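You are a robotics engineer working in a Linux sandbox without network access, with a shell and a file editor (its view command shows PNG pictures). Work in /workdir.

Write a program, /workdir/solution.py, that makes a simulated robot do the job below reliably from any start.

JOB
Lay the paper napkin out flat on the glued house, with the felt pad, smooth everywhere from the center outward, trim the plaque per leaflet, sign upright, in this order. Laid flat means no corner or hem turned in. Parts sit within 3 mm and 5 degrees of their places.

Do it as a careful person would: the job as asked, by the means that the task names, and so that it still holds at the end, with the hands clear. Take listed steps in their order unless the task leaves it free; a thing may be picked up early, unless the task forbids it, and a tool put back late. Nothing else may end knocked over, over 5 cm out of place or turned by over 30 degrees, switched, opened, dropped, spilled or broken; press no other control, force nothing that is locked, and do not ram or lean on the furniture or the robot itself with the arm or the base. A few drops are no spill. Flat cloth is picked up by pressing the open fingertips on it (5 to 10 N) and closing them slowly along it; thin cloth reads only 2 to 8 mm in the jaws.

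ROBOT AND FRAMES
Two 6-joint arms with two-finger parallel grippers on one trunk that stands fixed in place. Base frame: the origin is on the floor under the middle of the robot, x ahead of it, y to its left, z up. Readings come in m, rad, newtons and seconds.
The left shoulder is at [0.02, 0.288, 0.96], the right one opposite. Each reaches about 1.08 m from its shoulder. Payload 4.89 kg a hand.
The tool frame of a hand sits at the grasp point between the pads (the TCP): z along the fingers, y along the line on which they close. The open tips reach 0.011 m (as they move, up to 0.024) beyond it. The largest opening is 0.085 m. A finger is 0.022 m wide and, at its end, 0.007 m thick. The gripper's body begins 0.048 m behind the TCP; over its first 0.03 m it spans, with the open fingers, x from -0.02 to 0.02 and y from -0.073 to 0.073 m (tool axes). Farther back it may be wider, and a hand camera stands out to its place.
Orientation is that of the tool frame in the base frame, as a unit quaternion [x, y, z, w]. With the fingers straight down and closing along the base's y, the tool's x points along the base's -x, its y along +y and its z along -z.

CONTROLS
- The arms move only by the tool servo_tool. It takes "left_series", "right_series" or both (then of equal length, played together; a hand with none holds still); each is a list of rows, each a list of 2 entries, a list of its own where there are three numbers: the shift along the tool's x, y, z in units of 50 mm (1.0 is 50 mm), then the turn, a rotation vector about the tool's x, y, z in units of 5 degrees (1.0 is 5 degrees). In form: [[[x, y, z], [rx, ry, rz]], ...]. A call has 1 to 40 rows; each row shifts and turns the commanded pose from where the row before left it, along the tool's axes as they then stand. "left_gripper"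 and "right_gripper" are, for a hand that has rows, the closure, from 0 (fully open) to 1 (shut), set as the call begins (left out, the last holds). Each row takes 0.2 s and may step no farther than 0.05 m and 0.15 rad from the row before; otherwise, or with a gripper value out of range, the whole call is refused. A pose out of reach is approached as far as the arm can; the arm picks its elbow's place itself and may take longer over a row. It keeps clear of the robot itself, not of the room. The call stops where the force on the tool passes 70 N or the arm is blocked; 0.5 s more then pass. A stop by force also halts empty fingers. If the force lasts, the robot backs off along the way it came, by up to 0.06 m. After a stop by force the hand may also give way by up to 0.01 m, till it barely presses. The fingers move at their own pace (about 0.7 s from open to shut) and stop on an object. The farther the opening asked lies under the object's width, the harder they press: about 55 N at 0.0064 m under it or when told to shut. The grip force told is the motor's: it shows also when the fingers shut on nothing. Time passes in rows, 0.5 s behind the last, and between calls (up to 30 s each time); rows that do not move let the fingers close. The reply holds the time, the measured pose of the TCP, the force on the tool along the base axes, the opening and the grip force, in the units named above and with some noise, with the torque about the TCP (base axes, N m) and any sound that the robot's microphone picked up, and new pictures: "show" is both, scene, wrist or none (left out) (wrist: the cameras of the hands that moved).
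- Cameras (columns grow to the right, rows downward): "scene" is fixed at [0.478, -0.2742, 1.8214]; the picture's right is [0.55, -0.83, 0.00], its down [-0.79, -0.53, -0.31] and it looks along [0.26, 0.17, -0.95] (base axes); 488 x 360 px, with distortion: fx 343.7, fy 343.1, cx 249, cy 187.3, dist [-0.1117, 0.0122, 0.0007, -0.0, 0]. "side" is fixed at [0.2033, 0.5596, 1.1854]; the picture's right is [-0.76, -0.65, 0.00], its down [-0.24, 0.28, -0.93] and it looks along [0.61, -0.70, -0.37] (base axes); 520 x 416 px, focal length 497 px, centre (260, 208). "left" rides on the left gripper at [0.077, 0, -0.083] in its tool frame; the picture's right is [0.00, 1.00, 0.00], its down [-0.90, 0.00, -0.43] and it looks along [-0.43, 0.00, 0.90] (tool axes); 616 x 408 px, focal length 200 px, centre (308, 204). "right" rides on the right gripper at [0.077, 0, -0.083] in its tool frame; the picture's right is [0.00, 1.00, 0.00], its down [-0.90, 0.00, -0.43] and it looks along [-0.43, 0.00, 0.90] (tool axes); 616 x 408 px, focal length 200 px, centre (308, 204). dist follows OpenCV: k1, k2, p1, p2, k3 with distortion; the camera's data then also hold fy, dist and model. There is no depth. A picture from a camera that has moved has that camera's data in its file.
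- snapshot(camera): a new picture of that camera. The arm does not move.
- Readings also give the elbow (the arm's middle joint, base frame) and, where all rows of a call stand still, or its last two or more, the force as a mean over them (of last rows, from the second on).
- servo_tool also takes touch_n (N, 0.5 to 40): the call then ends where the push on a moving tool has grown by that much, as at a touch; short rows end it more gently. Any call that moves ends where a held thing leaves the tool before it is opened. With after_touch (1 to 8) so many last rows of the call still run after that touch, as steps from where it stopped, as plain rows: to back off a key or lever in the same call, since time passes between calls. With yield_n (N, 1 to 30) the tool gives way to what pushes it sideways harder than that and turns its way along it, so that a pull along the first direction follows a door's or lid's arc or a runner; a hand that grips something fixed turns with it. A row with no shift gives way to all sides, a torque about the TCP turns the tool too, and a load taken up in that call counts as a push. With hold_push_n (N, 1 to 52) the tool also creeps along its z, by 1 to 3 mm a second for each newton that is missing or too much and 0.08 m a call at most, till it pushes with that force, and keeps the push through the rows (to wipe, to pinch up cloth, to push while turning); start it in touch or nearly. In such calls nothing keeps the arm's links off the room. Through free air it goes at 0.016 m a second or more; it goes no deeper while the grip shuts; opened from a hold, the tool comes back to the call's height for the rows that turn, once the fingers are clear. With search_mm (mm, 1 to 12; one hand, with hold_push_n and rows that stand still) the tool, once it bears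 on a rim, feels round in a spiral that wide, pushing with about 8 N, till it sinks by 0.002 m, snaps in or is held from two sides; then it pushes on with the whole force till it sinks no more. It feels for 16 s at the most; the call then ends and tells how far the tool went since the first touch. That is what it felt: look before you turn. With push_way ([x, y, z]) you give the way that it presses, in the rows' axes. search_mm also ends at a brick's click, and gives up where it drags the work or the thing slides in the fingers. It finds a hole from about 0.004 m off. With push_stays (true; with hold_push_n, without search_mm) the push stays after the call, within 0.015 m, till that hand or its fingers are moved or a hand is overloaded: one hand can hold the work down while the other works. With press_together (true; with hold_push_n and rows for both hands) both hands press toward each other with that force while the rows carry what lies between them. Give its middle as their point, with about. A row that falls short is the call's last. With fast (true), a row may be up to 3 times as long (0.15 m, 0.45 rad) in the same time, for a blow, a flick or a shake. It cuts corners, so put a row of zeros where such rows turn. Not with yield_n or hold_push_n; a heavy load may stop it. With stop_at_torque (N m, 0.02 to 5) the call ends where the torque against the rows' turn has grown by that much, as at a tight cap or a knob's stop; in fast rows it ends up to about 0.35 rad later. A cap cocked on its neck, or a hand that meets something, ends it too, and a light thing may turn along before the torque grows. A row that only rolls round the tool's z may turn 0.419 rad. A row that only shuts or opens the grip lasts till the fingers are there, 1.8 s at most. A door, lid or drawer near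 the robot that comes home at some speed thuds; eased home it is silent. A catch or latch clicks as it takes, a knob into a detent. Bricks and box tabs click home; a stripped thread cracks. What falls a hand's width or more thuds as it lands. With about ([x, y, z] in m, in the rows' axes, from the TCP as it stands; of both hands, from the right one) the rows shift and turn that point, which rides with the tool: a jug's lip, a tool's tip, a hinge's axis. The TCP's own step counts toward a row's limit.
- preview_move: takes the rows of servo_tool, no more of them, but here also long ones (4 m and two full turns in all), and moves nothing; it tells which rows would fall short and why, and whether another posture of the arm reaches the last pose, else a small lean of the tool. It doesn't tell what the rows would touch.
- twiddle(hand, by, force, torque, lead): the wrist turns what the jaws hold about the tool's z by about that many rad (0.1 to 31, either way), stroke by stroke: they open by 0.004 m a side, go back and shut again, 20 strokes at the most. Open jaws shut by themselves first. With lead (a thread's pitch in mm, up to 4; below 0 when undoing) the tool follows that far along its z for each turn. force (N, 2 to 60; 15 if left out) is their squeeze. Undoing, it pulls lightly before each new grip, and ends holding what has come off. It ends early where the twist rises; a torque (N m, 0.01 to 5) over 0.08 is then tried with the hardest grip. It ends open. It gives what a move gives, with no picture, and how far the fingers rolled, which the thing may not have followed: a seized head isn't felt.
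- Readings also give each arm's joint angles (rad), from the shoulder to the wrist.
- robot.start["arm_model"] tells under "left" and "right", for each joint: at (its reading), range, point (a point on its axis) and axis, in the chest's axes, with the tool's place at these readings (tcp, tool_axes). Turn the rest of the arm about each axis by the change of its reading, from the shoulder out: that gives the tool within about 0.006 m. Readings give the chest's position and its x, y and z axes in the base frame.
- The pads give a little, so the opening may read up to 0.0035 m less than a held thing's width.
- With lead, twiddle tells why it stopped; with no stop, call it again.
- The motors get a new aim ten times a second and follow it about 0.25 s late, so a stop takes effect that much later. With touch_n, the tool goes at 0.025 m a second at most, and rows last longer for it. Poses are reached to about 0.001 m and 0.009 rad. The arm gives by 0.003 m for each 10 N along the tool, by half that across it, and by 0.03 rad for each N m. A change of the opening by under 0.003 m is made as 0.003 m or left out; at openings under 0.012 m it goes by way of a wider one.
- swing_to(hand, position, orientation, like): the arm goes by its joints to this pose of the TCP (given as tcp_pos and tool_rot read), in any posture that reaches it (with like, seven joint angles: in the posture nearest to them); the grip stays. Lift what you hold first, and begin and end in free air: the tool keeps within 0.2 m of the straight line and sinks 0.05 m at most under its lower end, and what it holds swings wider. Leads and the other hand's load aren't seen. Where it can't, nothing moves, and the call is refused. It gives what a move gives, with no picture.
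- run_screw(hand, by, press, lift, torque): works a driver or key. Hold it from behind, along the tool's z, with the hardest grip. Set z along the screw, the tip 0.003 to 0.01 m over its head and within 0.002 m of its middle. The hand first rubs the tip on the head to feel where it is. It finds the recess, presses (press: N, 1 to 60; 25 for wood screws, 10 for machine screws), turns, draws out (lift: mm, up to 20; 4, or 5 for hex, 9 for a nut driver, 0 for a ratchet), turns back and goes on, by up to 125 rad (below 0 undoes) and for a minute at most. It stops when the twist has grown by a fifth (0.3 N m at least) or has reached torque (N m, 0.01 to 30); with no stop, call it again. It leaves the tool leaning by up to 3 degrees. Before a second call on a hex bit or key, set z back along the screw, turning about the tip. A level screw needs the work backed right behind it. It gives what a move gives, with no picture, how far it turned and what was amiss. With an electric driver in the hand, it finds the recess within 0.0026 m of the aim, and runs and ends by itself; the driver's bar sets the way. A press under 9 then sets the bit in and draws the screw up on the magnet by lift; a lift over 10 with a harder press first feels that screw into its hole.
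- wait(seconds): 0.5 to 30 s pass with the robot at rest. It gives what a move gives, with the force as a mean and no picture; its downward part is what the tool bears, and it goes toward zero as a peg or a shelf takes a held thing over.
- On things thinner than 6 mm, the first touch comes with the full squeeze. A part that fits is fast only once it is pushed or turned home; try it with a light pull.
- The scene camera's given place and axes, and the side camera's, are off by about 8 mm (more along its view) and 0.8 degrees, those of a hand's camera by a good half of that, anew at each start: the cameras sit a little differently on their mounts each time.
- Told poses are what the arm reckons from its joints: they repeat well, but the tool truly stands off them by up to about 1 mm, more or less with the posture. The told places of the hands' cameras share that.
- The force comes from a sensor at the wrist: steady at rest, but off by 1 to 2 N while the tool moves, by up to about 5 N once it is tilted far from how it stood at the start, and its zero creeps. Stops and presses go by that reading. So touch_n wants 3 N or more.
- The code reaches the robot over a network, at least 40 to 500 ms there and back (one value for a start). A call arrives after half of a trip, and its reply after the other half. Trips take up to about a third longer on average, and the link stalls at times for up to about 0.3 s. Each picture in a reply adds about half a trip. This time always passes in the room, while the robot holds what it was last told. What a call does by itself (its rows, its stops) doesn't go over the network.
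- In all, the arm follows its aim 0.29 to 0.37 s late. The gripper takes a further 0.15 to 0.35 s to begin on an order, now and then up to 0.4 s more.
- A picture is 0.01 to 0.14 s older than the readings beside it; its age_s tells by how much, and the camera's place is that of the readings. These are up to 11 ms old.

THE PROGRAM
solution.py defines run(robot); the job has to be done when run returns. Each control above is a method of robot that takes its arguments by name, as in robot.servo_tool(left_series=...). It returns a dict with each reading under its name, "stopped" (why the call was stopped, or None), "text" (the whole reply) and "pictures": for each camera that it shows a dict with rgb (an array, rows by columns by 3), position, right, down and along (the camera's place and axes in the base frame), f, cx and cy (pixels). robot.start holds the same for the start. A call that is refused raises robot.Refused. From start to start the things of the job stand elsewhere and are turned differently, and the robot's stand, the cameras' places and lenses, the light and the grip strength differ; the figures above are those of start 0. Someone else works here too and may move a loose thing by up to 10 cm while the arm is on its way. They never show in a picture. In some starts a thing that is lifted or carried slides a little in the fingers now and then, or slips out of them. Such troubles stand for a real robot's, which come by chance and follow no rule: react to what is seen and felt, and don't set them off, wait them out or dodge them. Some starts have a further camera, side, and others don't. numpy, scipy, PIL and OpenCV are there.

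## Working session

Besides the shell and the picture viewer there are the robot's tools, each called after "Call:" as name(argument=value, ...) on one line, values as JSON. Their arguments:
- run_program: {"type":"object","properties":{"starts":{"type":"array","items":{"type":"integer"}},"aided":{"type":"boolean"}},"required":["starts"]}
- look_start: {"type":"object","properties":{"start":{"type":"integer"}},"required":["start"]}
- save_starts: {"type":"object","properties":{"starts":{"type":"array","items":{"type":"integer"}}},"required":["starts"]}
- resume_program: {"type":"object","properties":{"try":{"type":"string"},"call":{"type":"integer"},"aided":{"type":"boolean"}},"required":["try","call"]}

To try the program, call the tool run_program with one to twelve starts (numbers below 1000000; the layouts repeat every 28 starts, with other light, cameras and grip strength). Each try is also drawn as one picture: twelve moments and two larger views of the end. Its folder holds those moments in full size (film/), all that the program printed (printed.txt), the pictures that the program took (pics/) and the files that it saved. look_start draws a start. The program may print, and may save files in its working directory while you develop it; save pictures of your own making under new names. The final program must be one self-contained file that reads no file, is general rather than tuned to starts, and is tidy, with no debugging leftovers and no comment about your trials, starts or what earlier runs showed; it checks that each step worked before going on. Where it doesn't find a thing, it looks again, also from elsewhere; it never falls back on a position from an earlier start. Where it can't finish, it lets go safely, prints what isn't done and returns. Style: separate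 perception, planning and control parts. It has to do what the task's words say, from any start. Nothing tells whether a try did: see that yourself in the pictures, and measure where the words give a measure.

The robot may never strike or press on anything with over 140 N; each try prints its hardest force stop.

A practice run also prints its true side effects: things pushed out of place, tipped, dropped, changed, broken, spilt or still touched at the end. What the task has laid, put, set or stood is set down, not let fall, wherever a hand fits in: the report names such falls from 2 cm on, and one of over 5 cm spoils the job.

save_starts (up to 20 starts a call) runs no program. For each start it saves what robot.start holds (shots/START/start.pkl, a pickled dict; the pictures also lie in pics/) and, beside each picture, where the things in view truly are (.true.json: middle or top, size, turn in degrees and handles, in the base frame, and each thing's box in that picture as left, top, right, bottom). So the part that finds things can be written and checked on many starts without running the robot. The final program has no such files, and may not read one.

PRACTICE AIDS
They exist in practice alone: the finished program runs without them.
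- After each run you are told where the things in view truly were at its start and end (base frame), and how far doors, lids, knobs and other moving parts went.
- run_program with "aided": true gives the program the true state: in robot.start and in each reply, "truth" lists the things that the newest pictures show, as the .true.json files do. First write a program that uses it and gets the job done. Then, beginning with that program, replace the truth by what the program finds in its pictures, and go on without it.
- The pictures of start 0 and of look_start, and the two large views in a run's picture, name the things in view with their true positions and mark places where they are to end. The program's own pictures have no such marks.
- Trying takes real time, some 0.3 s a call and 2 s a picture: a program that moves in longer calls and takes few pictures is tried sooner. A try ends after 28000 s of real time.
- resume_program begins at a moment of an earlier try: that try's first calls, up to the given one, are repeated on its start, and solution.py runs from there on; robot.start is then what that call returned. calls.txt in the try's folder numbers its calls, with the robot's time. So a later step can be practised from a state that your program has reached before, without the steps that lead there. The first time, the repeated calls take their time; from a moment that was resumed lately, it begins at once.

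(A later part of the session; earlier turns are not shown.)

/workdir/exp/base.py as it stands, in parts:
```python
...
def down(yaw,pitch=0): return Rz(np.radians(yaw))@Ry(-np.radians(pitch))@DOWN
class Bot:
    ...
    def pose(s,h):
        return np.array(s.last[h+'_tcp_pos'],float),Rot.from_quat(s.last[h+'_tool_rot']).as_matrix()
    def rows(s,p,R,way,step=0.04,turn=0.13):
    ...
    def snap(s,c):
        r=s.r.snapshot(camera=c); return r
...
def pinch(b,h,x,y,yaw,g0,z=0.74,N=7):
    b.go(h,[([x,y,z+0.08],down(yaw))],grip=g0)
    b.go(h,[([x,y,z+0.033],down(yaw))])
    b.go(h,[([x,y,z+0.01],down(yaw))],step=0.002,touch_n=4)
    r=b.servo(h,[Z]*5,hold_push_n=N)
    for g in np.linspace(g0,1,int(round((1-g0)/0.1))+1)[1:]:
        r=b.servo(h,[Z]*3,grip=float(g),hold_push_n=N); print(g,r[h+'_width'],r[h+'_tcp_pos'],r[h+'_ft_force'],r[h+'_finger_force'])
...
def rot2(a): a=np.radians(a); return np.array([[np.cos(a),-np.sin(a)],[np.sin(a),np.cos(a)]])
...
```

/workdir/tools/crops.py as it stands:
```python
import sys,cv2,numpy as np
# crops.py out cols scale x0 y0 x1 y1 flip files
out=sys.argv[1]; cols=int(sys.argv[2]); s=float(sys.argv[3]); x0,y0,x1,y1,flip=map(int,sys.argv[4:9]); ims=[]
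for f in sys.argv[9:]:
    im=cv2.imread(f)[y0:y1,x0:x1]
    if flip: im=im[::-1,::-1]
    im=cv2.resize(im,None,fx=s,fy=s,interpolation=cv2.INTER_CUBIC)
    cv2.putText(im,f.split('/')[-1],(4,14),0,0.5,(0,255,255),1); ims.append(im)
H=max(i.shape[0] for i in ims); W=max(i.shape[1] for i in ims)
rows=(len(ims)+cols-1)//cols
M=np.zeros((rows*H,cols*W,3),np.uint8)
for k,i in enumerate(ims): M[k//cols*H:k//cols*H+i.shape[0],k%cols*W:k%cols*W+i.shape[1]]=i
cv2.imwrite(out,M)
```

View /workdir/v/a.png

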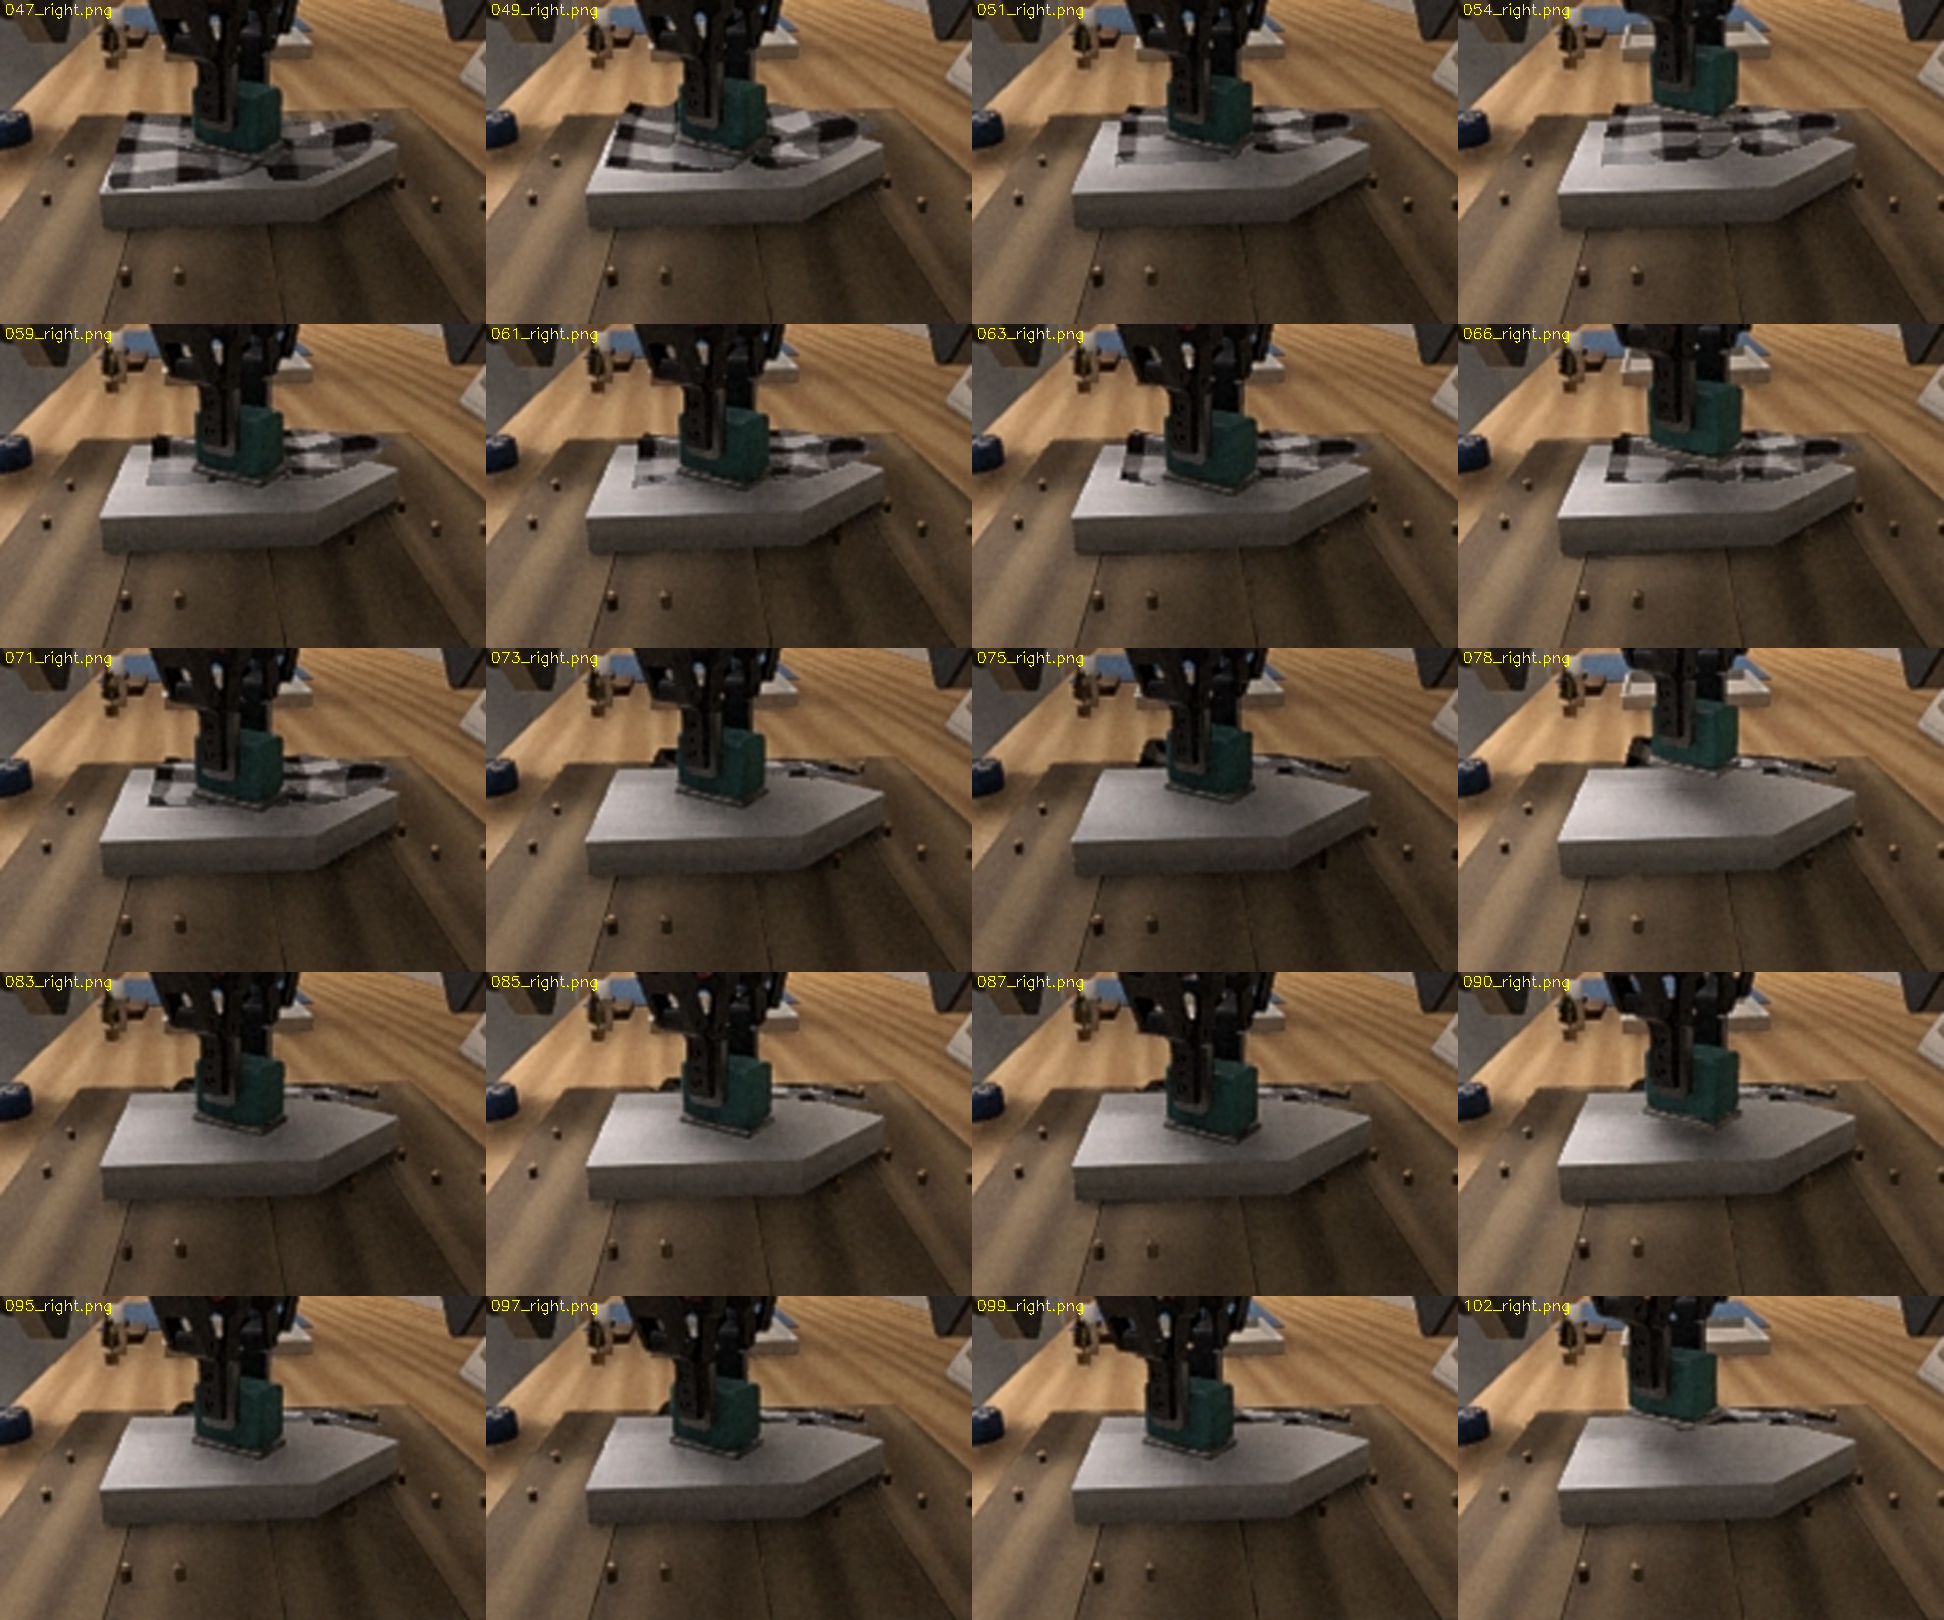

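```bash
cd /workdir; python3 - <<'E' >> exp/base.py
import pickle
T={}
for i in range(40):
    s=pickle.load(open(f'shots/{i}/start.pkl','rb')); T[i]=[round(float(v),3) for v in list(s['left_tcp_pos'])+list(s['right_tcp_pos'])]
print('STARTS=',T)
print('''def which(robot):
    v=np.r_[robot.start['left_tcp_pos'],robot.start['right_tcp_pos']]
    return min(STARTS,key=lambda k:np.abs(v-STARTS[k]).sum())
def thing(r,name):
    return [t for t in r.get('truth',[]) if t['name']==name][0]
def brief(r,PL,A,tag=''):
    try: t=thing(r,'paper napkin')
    except IndexError: print(tag,'unseen'); return
    C=np.array(t['own_corners']); q=(C[:,:2]-PL)@rot2(A)*1e3-np.array([(-54,-84),(54,-84),(54,24),(-54,24)])
    c=(np.array(t['centre'][:2])-PL)@rot2(A)*1e3-[0,-16]
    print(tag,'c',np.round(c).astype(int),'corners',np.round(q).astype(int).tolist(),'z',np.round(C[:,2]*1e3-778).astype(int),'top',round(t['top_z']*1e3-778),'open',t['lies_open'])
import builtins
_go=Bot.go
def go(s,h,way,grip=None,step=0.04,turn=0.13,still=0,**kw):
    p,R=s.pose(h)
    return s.servo(h,s.rows(p,R,way,step,turn)+[Z]*still,grip,**kw)
Bot.go=go
def servo(s,h,rows,grip=None,**kw):
    for i in range(0,len(rows),40):
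        a={h+'_series':rows[i:i+40]}
        if grip is not None: a[h+'_gripper']=grip
        s.last=s.r.servo_tool(**a,**kw)
        if s.last['stopped']:
            if 'as much as was asked' not in s.last['stopped']: print('stopped',s.last['stopped'])
            break
    return s.last
Bot.servo=servo
''')
E
cat > exp/e8.py <<'E'
def run(robot):
    b=Bot(robot); h='left'; k=which(robot)
    u,v,yaw,w={3:(6,-12,0,19),4:(0,-12,0,13),5:(0,-12,90,19),6:(0,-18,90,14),8:(0,40,0,16),12:(0,-66,0,16)}[k]
    print('variant',u,v,yaw,w)
    t=thing(robot.start,'plaque'); PL=np.array(t['centre'][:2]); A=t['yaw']
    N=np.array(thing(robot.start,'paper napkin')['own_corners'])[:2,:2].mean(0)+[0.084,0]
    b.go('right',[([0.72,-0.3,0.93],down(60,20)),([PL[0],PL[1]-0.17,0.88],down(85,45))])
    x,y=N+rot2(-90)@[u/1e3,v/1e3]; g0=1-w/85
    pinch(b,h,x,y,yaw,g0)
    b.go(h,[([x,y,0.87 if abs(v)<30 else 0.93],down(yaw))],step=0.02)
    X,Y=PL+rot2(A)@[u/1e3,v/1e3]; R=down(yaw+A+90)
    b.go(h,[([X,Y,0.87 if abs(v)<30 else 0.93],R)],step=0.02); brief(b.snap('right'),PL,A,'over')
    b.go(h,[([X,Y,0.812],R)],step=0.01)
    b.go(h,[([X,Y,0.79],R)],step=0.002,touch_n=4);brief(b.snap('right'),PL,A,'down')
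    b.servo(h,[Z]*3,hold_push_n=5)
    for g in ((1+g0)/2,g0):
        b.servo(h,[Z]*3,grip=g,hold_push_n=5)
    b.go(h,[([X,Y,0.86],R)],step=0.01); brief(b.snap('right'),PL,A,'free')
    b.last=robot.wait(seconds=20)
    X,Y=PL+rot2(A)@[0,-0.05]
    b.go(h,[([X,Y,0.812],R)],grip=1)
    b.go(h,[([X,Y,0.79],R)],step=0.002,touch_n=4)
    b.servo(h,[[[0,0.03,0],[0,0,0]]]*4,hold_push_n=4);brief(b.snap('right'),PL,A,'dragged')
    p,_=b.pose(h); b.go(h,[(p+[0,0,0.05],R)])
E
cat exp/base.py exp/e8.py > solution.py
```

```text
(no output)
```

Call:
run_program(starts=[3,4,5,6,8,12], aided=true)

```text
start 3: the program ran to its end; ended at 69 s after 24 calls; force stops 0; side effects: none; picture: runs/011_start3/film.png
truly, at the start (base frame, m): paper napkin middle [0.732, 0.222, 0.741], its own corners [[0.664, 0.276, 0.74], [0.664, 0.168, 0.74], [0.772, 0.168, 0.74], [0.773, 0.276, 0.741]], 100% lying open; glued house top [0.765, 0.014, 0.778], turned -89.0 degrees; felt pad middle [0.902, 0.368, 0.759], turned 14.0 degrees; plaque middle [0.777, 0.014, 0.759], turned -89.0 degrees; roof slat middle [0.832, -0.328, 0.756], turned 160.0 degrees; roof slat middle [0.716, -0.399, 0.756], turned -58.0 degrees; chimney middle [0.67, -0.194, 0.755], turned 4.0 degrees; flat tree middle [0.771, -0.221, 0.753], turned -179.0 degrees; flat tree middle [0.929, -0.195, 0.753], turned -35.0 degrees; star middle [0.84, -0.427, 0.75], turned 75.0 degrees; snowflake disc middle [0.64, 0.355, 0.75], turned 94.0 degrees; noel sign middle [0.682, -0.489, 0.75], turned 178.0 degrees; gold tree middle [0.677, 0.407, 0.772], turned 180.0 degrees
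truly, at the end (base frame, m): paper napkin middle [0.76, 0.013, 0.784], its own corners [[0.691, 0.055, 0.786], [0.693, -0.028, 0.784], [0.792, -0.038, 0.779], [0.8, 0.062, 0.788]], 94% lying open; glued house top [0.765, 0.014, 0.778], turned -89.0 degrees; felt pad middle [0.902, 0.368, 0.759], turned 14.0 degrees; plaque middle [0.777, 0.014, 0.759], turned -89.0 degrees; roof slat middle [0.832, -0.328, 0.756], turned 160.0 degrees; roof slat middle [0.716, -0.399, 0.756], turned -58.0 degrees; chimney middle [0.67, -0.194, 0.755], turned 4.0 degrees; flat tree middle [0.771, -0.221, 0.753], turned -179.0 degrees; flat tree middle [0.929, -0.195, 0.753], turned -35.0 degrees; star middle [0.84, -0.427, 0.75], turned 75.0 degrees; snowflake disc middle [0.64, 0.355, 0.75], turned 94.0 degrees; noel sign middle [0.682, -0.489, 0.75], turned 178.0 degrees; leaflet middle [1.149, -0.119, 0.873], turned -89.0 degrees; gold tree middle [0.677, 0.407, 0.772], turned 180.0 degrees
variant 6 -12 0 19
0.888235294117647 0.0087 [0.7366, 0.2156, 0.7652] [-0.4, -0.3, 6.7] 1.0
1.0 0.0008 [0.7364, 0.2161, 0.7649] [-2.4, 1.4, 8.2] 11.9
over c [ 8 -3] corners [[26, -3], [-15, -2], [-1, -16], [26, -8]] z [36 50 45 24] top 84 open 0.75
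down c [4 1] corners [[13, 0], [-9, 1], [-1, -6], [9, 1]] z [ 2 14  2  1] top 34 open 0.93
free c [2 0] corners [[14, -2], [-8, 3], [-3, -6], [5, -4]] z [ 7 16  1 12] top 37 open 0.93
dragged c [ 1 -1] corners [[15, -2], [-15, 3], [-3, -11], [7, -2]] z [13 18  5 16] top 25 open 0.87

start 4: the program ran to its end; ended at 60 s after 24 calls; force stops 0; side effects: none; picture: runs/011_start4/film.png
truly, at the start (base frame, m): paper napkin middle [0.732, 0.222, 0.741], its own corners [[0.664, 0.276, 0.74], [0.664, 0.168, 0.74], [0.772, 0.168, 0.74], [0.773, 0.276, 0.741]], 100% lying open; glued house top [0.797, -0.001, 0.778], turned -91.0 degrees; felt pad middle [0.797, 0.327, 0.759], turned 149.0 degrees; plaque middle [0.809, -0.002, 0.759], turned -91.0 degrees; roof slat middle [0.644, -0.235, 0.756], turned 111.0 degrees; roof slat middle [0.805, -0.454, 0.756], turned -83.0 degrees; chimney middle [0.682, -0.473, 0.755], turned 59.0 degrees; flat tree middle [0.928, -0.213, 0.753], turned -66.0 degrees; flat tree middle [0.891, -0.331, 0.753], turned 125.0 degrees; star middle [0.693, -0.367, 0.75], turned -150.0 degrees; snowflake disc middle [0.664, 0.339, 0.75], turned -132.0 degrees; noel sign middle [0.749, -0.261, 0.75], turned -117.0 degrees
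truly, at the end (base frame, m): paper napkin middle [0.731, 0.22, 0.744], its own corners [[0.664, 0.269, 0.74], [0.665, 0.173, 0.749], [0.762, 0.169, 0.744], [0.773, 0.268, 0.741]], 95% lying open; glued house top [0.797, -0.001, 0.778], turned -91.0 degrees; felt pad middle [0.797, 0.327, 0.759], turned 149.0 degrees; plaque middle [0.809, -0.002, 0.759], turned -91.0 degrees; roof slat middle [0.644, -0.235, 0.756], turned 111.0 degrees; roof slat middle [0.805, -0.454, 0.756], turned -83.0 degrees; chimney middle [0.682, -0.473, 0.755], turned 59.0 degrees; flat tree middle [0.928, -0.213, 0.753], turned -66.0 degrees; flat tree middle [0.891, -0.331, 0.753], turned 125.0 degrees; star middle [0.693, -0.367, 0.75], turned -150.0 degrees; snowflake disc middle [0.664, 0.339, 0.75], turned -132.0 degrees; noel sign middle [0.749, -0.261, 0.75], turned -117.0 degrees; leaflet middle [1.139, 0.065, 0.873], turned -103.0 degrees; gold tree middle [0.677, 0.407, 0.772], turned 180.0 degrees
variant 0 -12 0 13
0.9235294117647059 0.0055 [0.7367, 0.2218, 0.765] [-1.8, 0.5, 8.6] 0.1
1.0 0.0 [0.7364, 0.222, 0.7647] [0.5, 1.0, 6.5] 16.8
over c [-221  -66] corners [[-214, -66], [-226, -63], [-224, -74], [-215, -65]] z [-38 -29 -34 -37] top -12 open 0.95
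down c [-221  -66] corners [[-214, -66], [-226, -63], [-224, -74], [-215, -65]] z [-38 -29 -34 -37] top -12 open 0.95
free c [-221  -66] corners [[-214, -66], [-226, -63], [-224, -74], [-215, -65]] z [-38 -29 -34 -37] top -12 open 0.95
dragged c [-221  -66] corners [[-214, -66], [-226, -63], [-224, -74], [-215, -65]] z [-38 -29 -34 -37] top -12 open 0.95

start 5: the program ran to its end; ended at 62 s after 24 calls; force stops 0; side effects: none; picture: runs/011_start5/film.png
truly, at the start (base frame, m): paper napkin middle [0.732, 0.222, 0.741], its own corners [[0.664, 0.276, 0.74], [0.664, 0.168, 0.74], [0.772, 0.168, 0.74], [0.773, 0.276, 0.741]], 100% lying open; glued house top [0.753, 0.012, 0.778], turned -92.0 degrees; felt pad middle [0.85, 0.346, 0.759], turned 143.0 degrees; plaque middle [0.765, 0.012, 0.759], turned -92.0 degrees; roof slat middle [0.633, -0.208, 0.756], turned -87.0 degrees; roof slat middle [0.778, -0.456, 0.756], turned -169.0 degrees; chimney middle [0.709, -0.346, 0.755], turned -44.0 degrees; flat tree middle [0.773, -0.193, 0.753], turned -178.0 degrees; flat tree middle [0.883, -0.365, 0.753], turned 95.0 degrees; star middle [0.885, -0.197, 0.75], turned -171.0 degrees; snowflake disc middle [0.726, 0.334, 0.75], turned 167.0 degrees; noel sign middle [0.692, -0.2, 0.75], turned -87.0 degrees; gold tree middle [0.677, 0.407, 0.772], turned 180.0 degrees; tiny house middle [0.677, 0.475, 0.773], turned -84.0 degrees
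truly, at the end (base frame, m): paper napkin middle [0.746, 0.013, 0.783], its own corners [[0.694, 0.074, 0.792], [0.68, -0.031, 0.792], [0.775, -0.043, 0.785], [0.786, 0.061, 0.784]], 96% lying open; glued house top [0.753, 0.012, 0.778], turned -92.0 degrees; felt pad middle [0.85, 0.346, 0.759], turned 143.0 degrees; plaque middle [0.765, 0.012, 0.759], turned -92.0 degrees; roof slat middle [0.633, -0.208, 0.756], turned -87.0 degrees; roof slat middle [0.778, -0.456, 0.756], turned -169.0 degrees; chimney middle [0.709, -0.346, 0.755], turned -44.0 degrees; flat tree middle [0.773, -0.193, 0.753], turned -178.0 degrees; flat tree middle [0.883, -0.365, 0.753], turned 95.0 degrees; star middle [0.885, -0.197, 0.75], turned -171.0 degrees; snowflake disc middle [0.726, 0.334, 0.75], turned 167.0 degrees; noel sign middle [0.692, -0.2, 0.75], turned -87.0 degrees; leaflet middle [1.11, -0.057, 0.873], turned -77.0 degrees; gold tree middle [0.677, 0.407, 0.772], turned 180.0 degrees
variant 0 -12 90 19
0.888235294117647 0.0091 [0.7368, 0.2216, 0.7656] [-0.6, 0.1, 7.0] 0.2
1.0 0.0018 [0.7365, 0.2217, 0.7654] [-1.1, 0.7, 6.8] 10.8
over c [3 1] corners [[5, 12], [-2, 36], [0, -9], [13, -24]] z [48 18 68 28] top 82 open 0.68
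down c [2 1] corners [[2, 10], [0, 13], [1, -12], [4, -7]] z [3 9 9 6] top 24 open 0.94
free c [0 2] corners [[-5, 15], [-6, 4], [1, -6], [5, 0]] z [14  0  6  6] top 22 open 0.98
dragged c [ 0 -3] corners [[-3, 11], [-12, 0], [0, -12], [4, -4]] z [18 20 11  6] top 22 open 0.94

start 6: the program ran to its end; ended at 63 s after 24 calls; force stops 0; side effects: none; picture: runs/011_start6/film.png
truly, at the start (base frame, m): paper napkin middle [0.732, 0.222, 0.741], its own corners [[0.664, 0.276, 0.74], [0.664, 0.168, 0.74], [0.772, 0.168, 0.74], [0.773, 0.276, 0.741]], 100% lying open; glued house top [0.78, 0.021, 0.778], turned -91.0 degrees; felt pad middle [0.873, 0.216, 0.759], turned 81.0 degrees; plaque middle [0.792, 0.02, 0.759], turned -91.0 degrees; roof slat middle [0.711, -0.258, 0.756], turned -85.0 degrees; roof slat middle [0.683, -0.412, 0.756], turned -92.0 degrees; chimney middle [0.835, -0.45, 0.755], turned -145.0 degrees; flat tree middle [0.815, -0.188, 0.753], turned 85.0 degrees; flat tree middle [0.627, -0.365, 0.753], turned 178.0 degrees; star middle [0.993, -0.17, 0.75], turned 5.0 degrees; snowflake disc middle [0.816, 0.322, 0.75], turned 162.0 degrees; noel sign middle [0.932, -0.369, 0.75], turned -169.0 degrees; gold tree middle [0.677, 0.407, 0.772], turned 180.0 degrees
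truly, at the end (base frame, m): paper napkin middle [0.731, 0.222, 0.746], its own corners [[0.682, 0.282, 0.75], [0.665, 0.177, 0.74], [0.755, 0.169, 0.759], [0.767, 0.27, 0.749]], 91% lying open; glued house top [0.78, 0.021, 0.778], turned -91.0 degrees; felt pad middle [0.873, 0.216, 0.759], turned 81.0 degrees; plaque middle [0.792, 0.02, 0.759], turned -91.0 degrees; roof slat middle [0.711, -0.258, 0.756], turned -85.0 degrees; roof slat middle [0.683, -0.412, 0.756], turned -92.0 degrees; chimney middle [0.835, -0.45, 0.755], turned -145.0 degrees; flat tree middle [0.815, -0.188, 0.753], turned 85.0 degrees; flat tree middle [0.627, -0.365, 0.753], turned 178.0 degrees; star middle [0.993, -0.17, 0.75], turned 5.0 degrees; snowflake disc middle [0.816, 0.322, 0.75], turned 162.0 degrees; noel sign middle [0.932, -0.369, 0.75], turned -169.0 degrees; leaflet middle [1.101, 0.11, 0.873], turned -98.0 degrees; gold tree middle [0.677, 0.407, 0.772], turned 180.0 degrees
variant 0 -18 90 14
0.9176470588235295 0.0068 [0.7303, 0.2223, 0.7651] [-0.3, -0.1, 6.7] 0.2
1.0 0.0 [0.7301, 0.2223, 0.7647] [-1.6, -0.4, 7.6] 18.5
over c [-201  -49] corners [[-206, -31], [-209, -46], [-202, -64], [-196, -53]] z [-28 -38 -19 -29] top -11 open 0.91
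down c [-201  -49] corners [[-206, -31], [-209, -46], [-202, -64], [-196, -53]] z [-28 -38 -19 -29] top -11 open 0.91
free c [-201  -49] corners [[-206, -31], [-209, -46], [-202, -64], [-196, -53]] z [-28 -38 -19 -29] top -11 open 0.91
dragged c [-201  -49] corners [[-206, -31], [-209, -46], [-202, -64], [-196, -53]] z [-28 -38 -19 -29] top -11 open 0.91

start 8: the program ran to its end; ended at 64 s after 24 calls; force stops 0; side effects: none; picture: runs/011_start8/film.png
truly, at the start (base frame, m): paper napkin middle [0.732, 0.222, 0.741], its own corners [[0.664, 0.276, 0.74], [0.664, 0.168, 0.74], [0.772, 0.168, 0.74], [0.773, 0.276, 0.741]], 100% lying open; glued house top [0.775, 0.0, 0.778], turned -90.0 degrees; felt pad middle [0.786, 0.362, 0.759], turned -101.0 degrees; plaque middle [0.787, 0.0, 0.759], turned -90.0 degrees; roof slat middle [0.937, -0.246, 0.756], turned 132.0 degrees; roof slat middle [0.867, -0.412, 0.756], turned -168.0 degrees; chimney middle [0.724, -0.301, 0.755], turned -180.0 degrees; flat tree middle [0.774, -0.197, 0.753], turned 175.0 degrees; flat tree middle [0.785, -0.304, 0.753], turned -1.0 degrees; star middle [0.647, -0.288, 0.75], turned -20.0 degrees; snowflake disc middle [0.907, 0.202, 0.75], turned -117.0 degrees; noel sign middle [0.679, -0.18, 0.75], turned -20.0 degrees; gold tree middle [0.677, 0.407, 0.772], turned 180.0 degrees; tiny house middle [0.677, 0.475, 0.773], turned -84.0 degrees
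truly, at the end (base frame, m): paper napkin middle [0.778, 0.002, 0.784], its own corners [[0.707, 0.045, 0.787], [0.721, -0.059, 0.782], [0.813, -0.034, 0.8], [0.81, 0.055, 0.791]], 93% lying open; glued house top [0.775, 0.0, 0.778], turned -90.0 degrees; felt pad middle [0.786, 0.362, 0.759], turned -101.0 degrees; plaque middle [0.787, 0.0, 0.759], turned -90.0 degrees; roof slat middle [0.937, -0.246, 0.756], turned 132.0 degrees; roof slat middle [0.867, -0.412, 0.756], turned -168.0 degrees; chimney middle [0.724, -0.301, 0.755], turned -180.0 degrees; flat tree middle [0.774, -0.197, 0.753], turned 175.0 degrees; flat tree middle [0.785, -0.304, 0.753], turned -1.0 degrees; star middle [0.647, -0.288, 0.75], turned -20.0 degrees; snowflake disc middle [0.907, 0.202, 0.75], turned -117.0 degrees; noel sign middle [0.679, -0.18, 0.75], turned -20.0 degrees; leaflet middle [1.093, 0.061, 0.873], turned -96.0 degrees; gold tree middle [0.677, 0.407, 0.772], turned 180.0 degrees
variant 0 40 0 16
0.9058823529411765 0.0061 [0.7886, 0.2213, 0.7652] [1.2, 0.5, 6.3] 0.5
1.0 0.0016 [0.7883, 0.2211, 0.765] [1.5, 0.3, 6.1] 36.0
over c [ 2 20] corners [[10, 25], [-5, 67], [-12, 5], [10, -3]] z [ 72  39 120 128] top 138 open 0.6
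down c [11 10] corners [[37, 0], [29, 37], [-23, -2], [10, -3]] z [15  3 26  8] top 26 open 0.91
free c [4 7] corners [[11, 4], [10, 17], [-13, 1], [7, 1]] z [ 3  0 23 13] top 23 open 0.96
dragged c [-1  6] corners [[13, 4], [4, 17], [-19, 2], [1, -2]] z [15  0 22 21] top 29 open 0.9

start 12: the program ran to its end; ended at 62 s after 24 calls; force stops 0; side effects: none; picture: runs/011_start12/film.png
truly, at the start (base frame, m): paper napkin middle [0.732, 0.222, 0.741], its own corners [[0.664, 0.276, 0.74], [0.664, 0.168, 0.74], [0.772, 0.168, 0.74], [0.773, 0.276, 0.741]], 100% lying open; glued house top [0.784, 0.006, 0.778], turned -94.0 degrees; felt pad middle [0.86, 0.344, 0.759], turned -152.0 degrees; plaque middle [0.796, 0.005, 0.759], turned -94.0 degrees; roof slat middle [0.81, -0.454, 0.756], turned 177.0 degrees; roof slat middle [0.698, -0.431, 0.756], turned 95.0 degrees; chimney middle [0.915, -0.203, 0.755], turned -41.0 degrees; flat tree middle [0.936, -0.328, 0.753], turned -157.0 degrees; flat tree middle [0.789, -0.246, 0.753], turned -139.0 degrees; star middle [0.613, -0.229, 0.75], turned 132.0 degrees; snowflake disc middle [0.738, 0.309, 0.75], turned 162.0 degrees; noel sign middle [0.705, -0.218, 0.75], turned 101.0 degrees; gold tree middle [0.677, 0.407, 0.772], turned 180.0 degrees; tiny house middle [0.677, 0.475, 0.773], turned -84.0 degrees
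truly, at the end (base frame, m): paper napkin middle [0.766, 0.009, 0.784], its own corners [[0.707, 0.041, 0.778], [0.706, -0.026, 0.785], [0.784, -0.049, 0.778], [0.81, 0.052, 0.778]], 86% lying open; glued house top [0.784, 0.006, 0.778], turned -94.0 degrees; felt pad middle [0.86, 0.344, 0.759], turned -152.0 degrees; plaque middle [0.796, 0.005, 0.759], turned -94.0 degrees; roof slat middle [0.81, -0.454, 0.756], turned 177.0 degrees; roof slat middle [0.698, -0.431, 0.756], turned 95.0 degrees; chimney middle [0.915, -0.203, 0.755], turned -41.0 degrees; flat tree middle [0.936, -0.328, 0.753], turned -157.0 degrees; flat tree middle [0.789, -0.246, 0.753], turned -139.0 degrees; star middle [0.613, -0.229, 0.75], turned 132.0 degrees; snowflake disc middle [0.738, 0.309, 0.75], turned 162.0 degrees; noel sign middle [0.705, -0.218, 0.75], turned 101.0 degrees; leaflet middle [1.114, 0.114, 0.873], turned -99.0 degrees; gold tree middle [0.677, 0.407, 0.772], turned 180.0 degrees
variant 0 -66 0 16
0.9058823529411765 0.0068 [0.6828, 0.2219, 0.7653] [-0.3, 0.5, 6.9] 0.8
1.0 0.0016 [0.6823, 0.2221, 0.7651] [-0.9, 0.3, 6.7] 27.8
over c [ -1 -22] corners [[49, -3], [-39, -5], [-37, -74], [22, -22]] z [86 91 57 68] top 132 open 0.46
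down c [  6 -18] corners [[40, -8], [-15, -3], [6, -39], [17, -19]] z [-4  6 -4  0] top 24 open 0.79
free c [  4 -16] corners [[31, -8], [-11, -3], [6, -37], [13, -15]] z [-3 10  0  0] top 23 open 0.86
dragged c [ -2 -15] corners [[25, -7], [-16, -2], [1, -35], [7, -13]] z [ 1 10  0  0] top 23 open 0.86
```

```bash
cd /workdir; F=""; for R in $(ls -d runs/*|tail -6); do F="$F $(ls $R/pics/*right.png | tail -n 4)"; done;  python3 tools/crops.py v/a.png 4 2.2 200 110 420 250 1 $F
```

```text
(no output)
```

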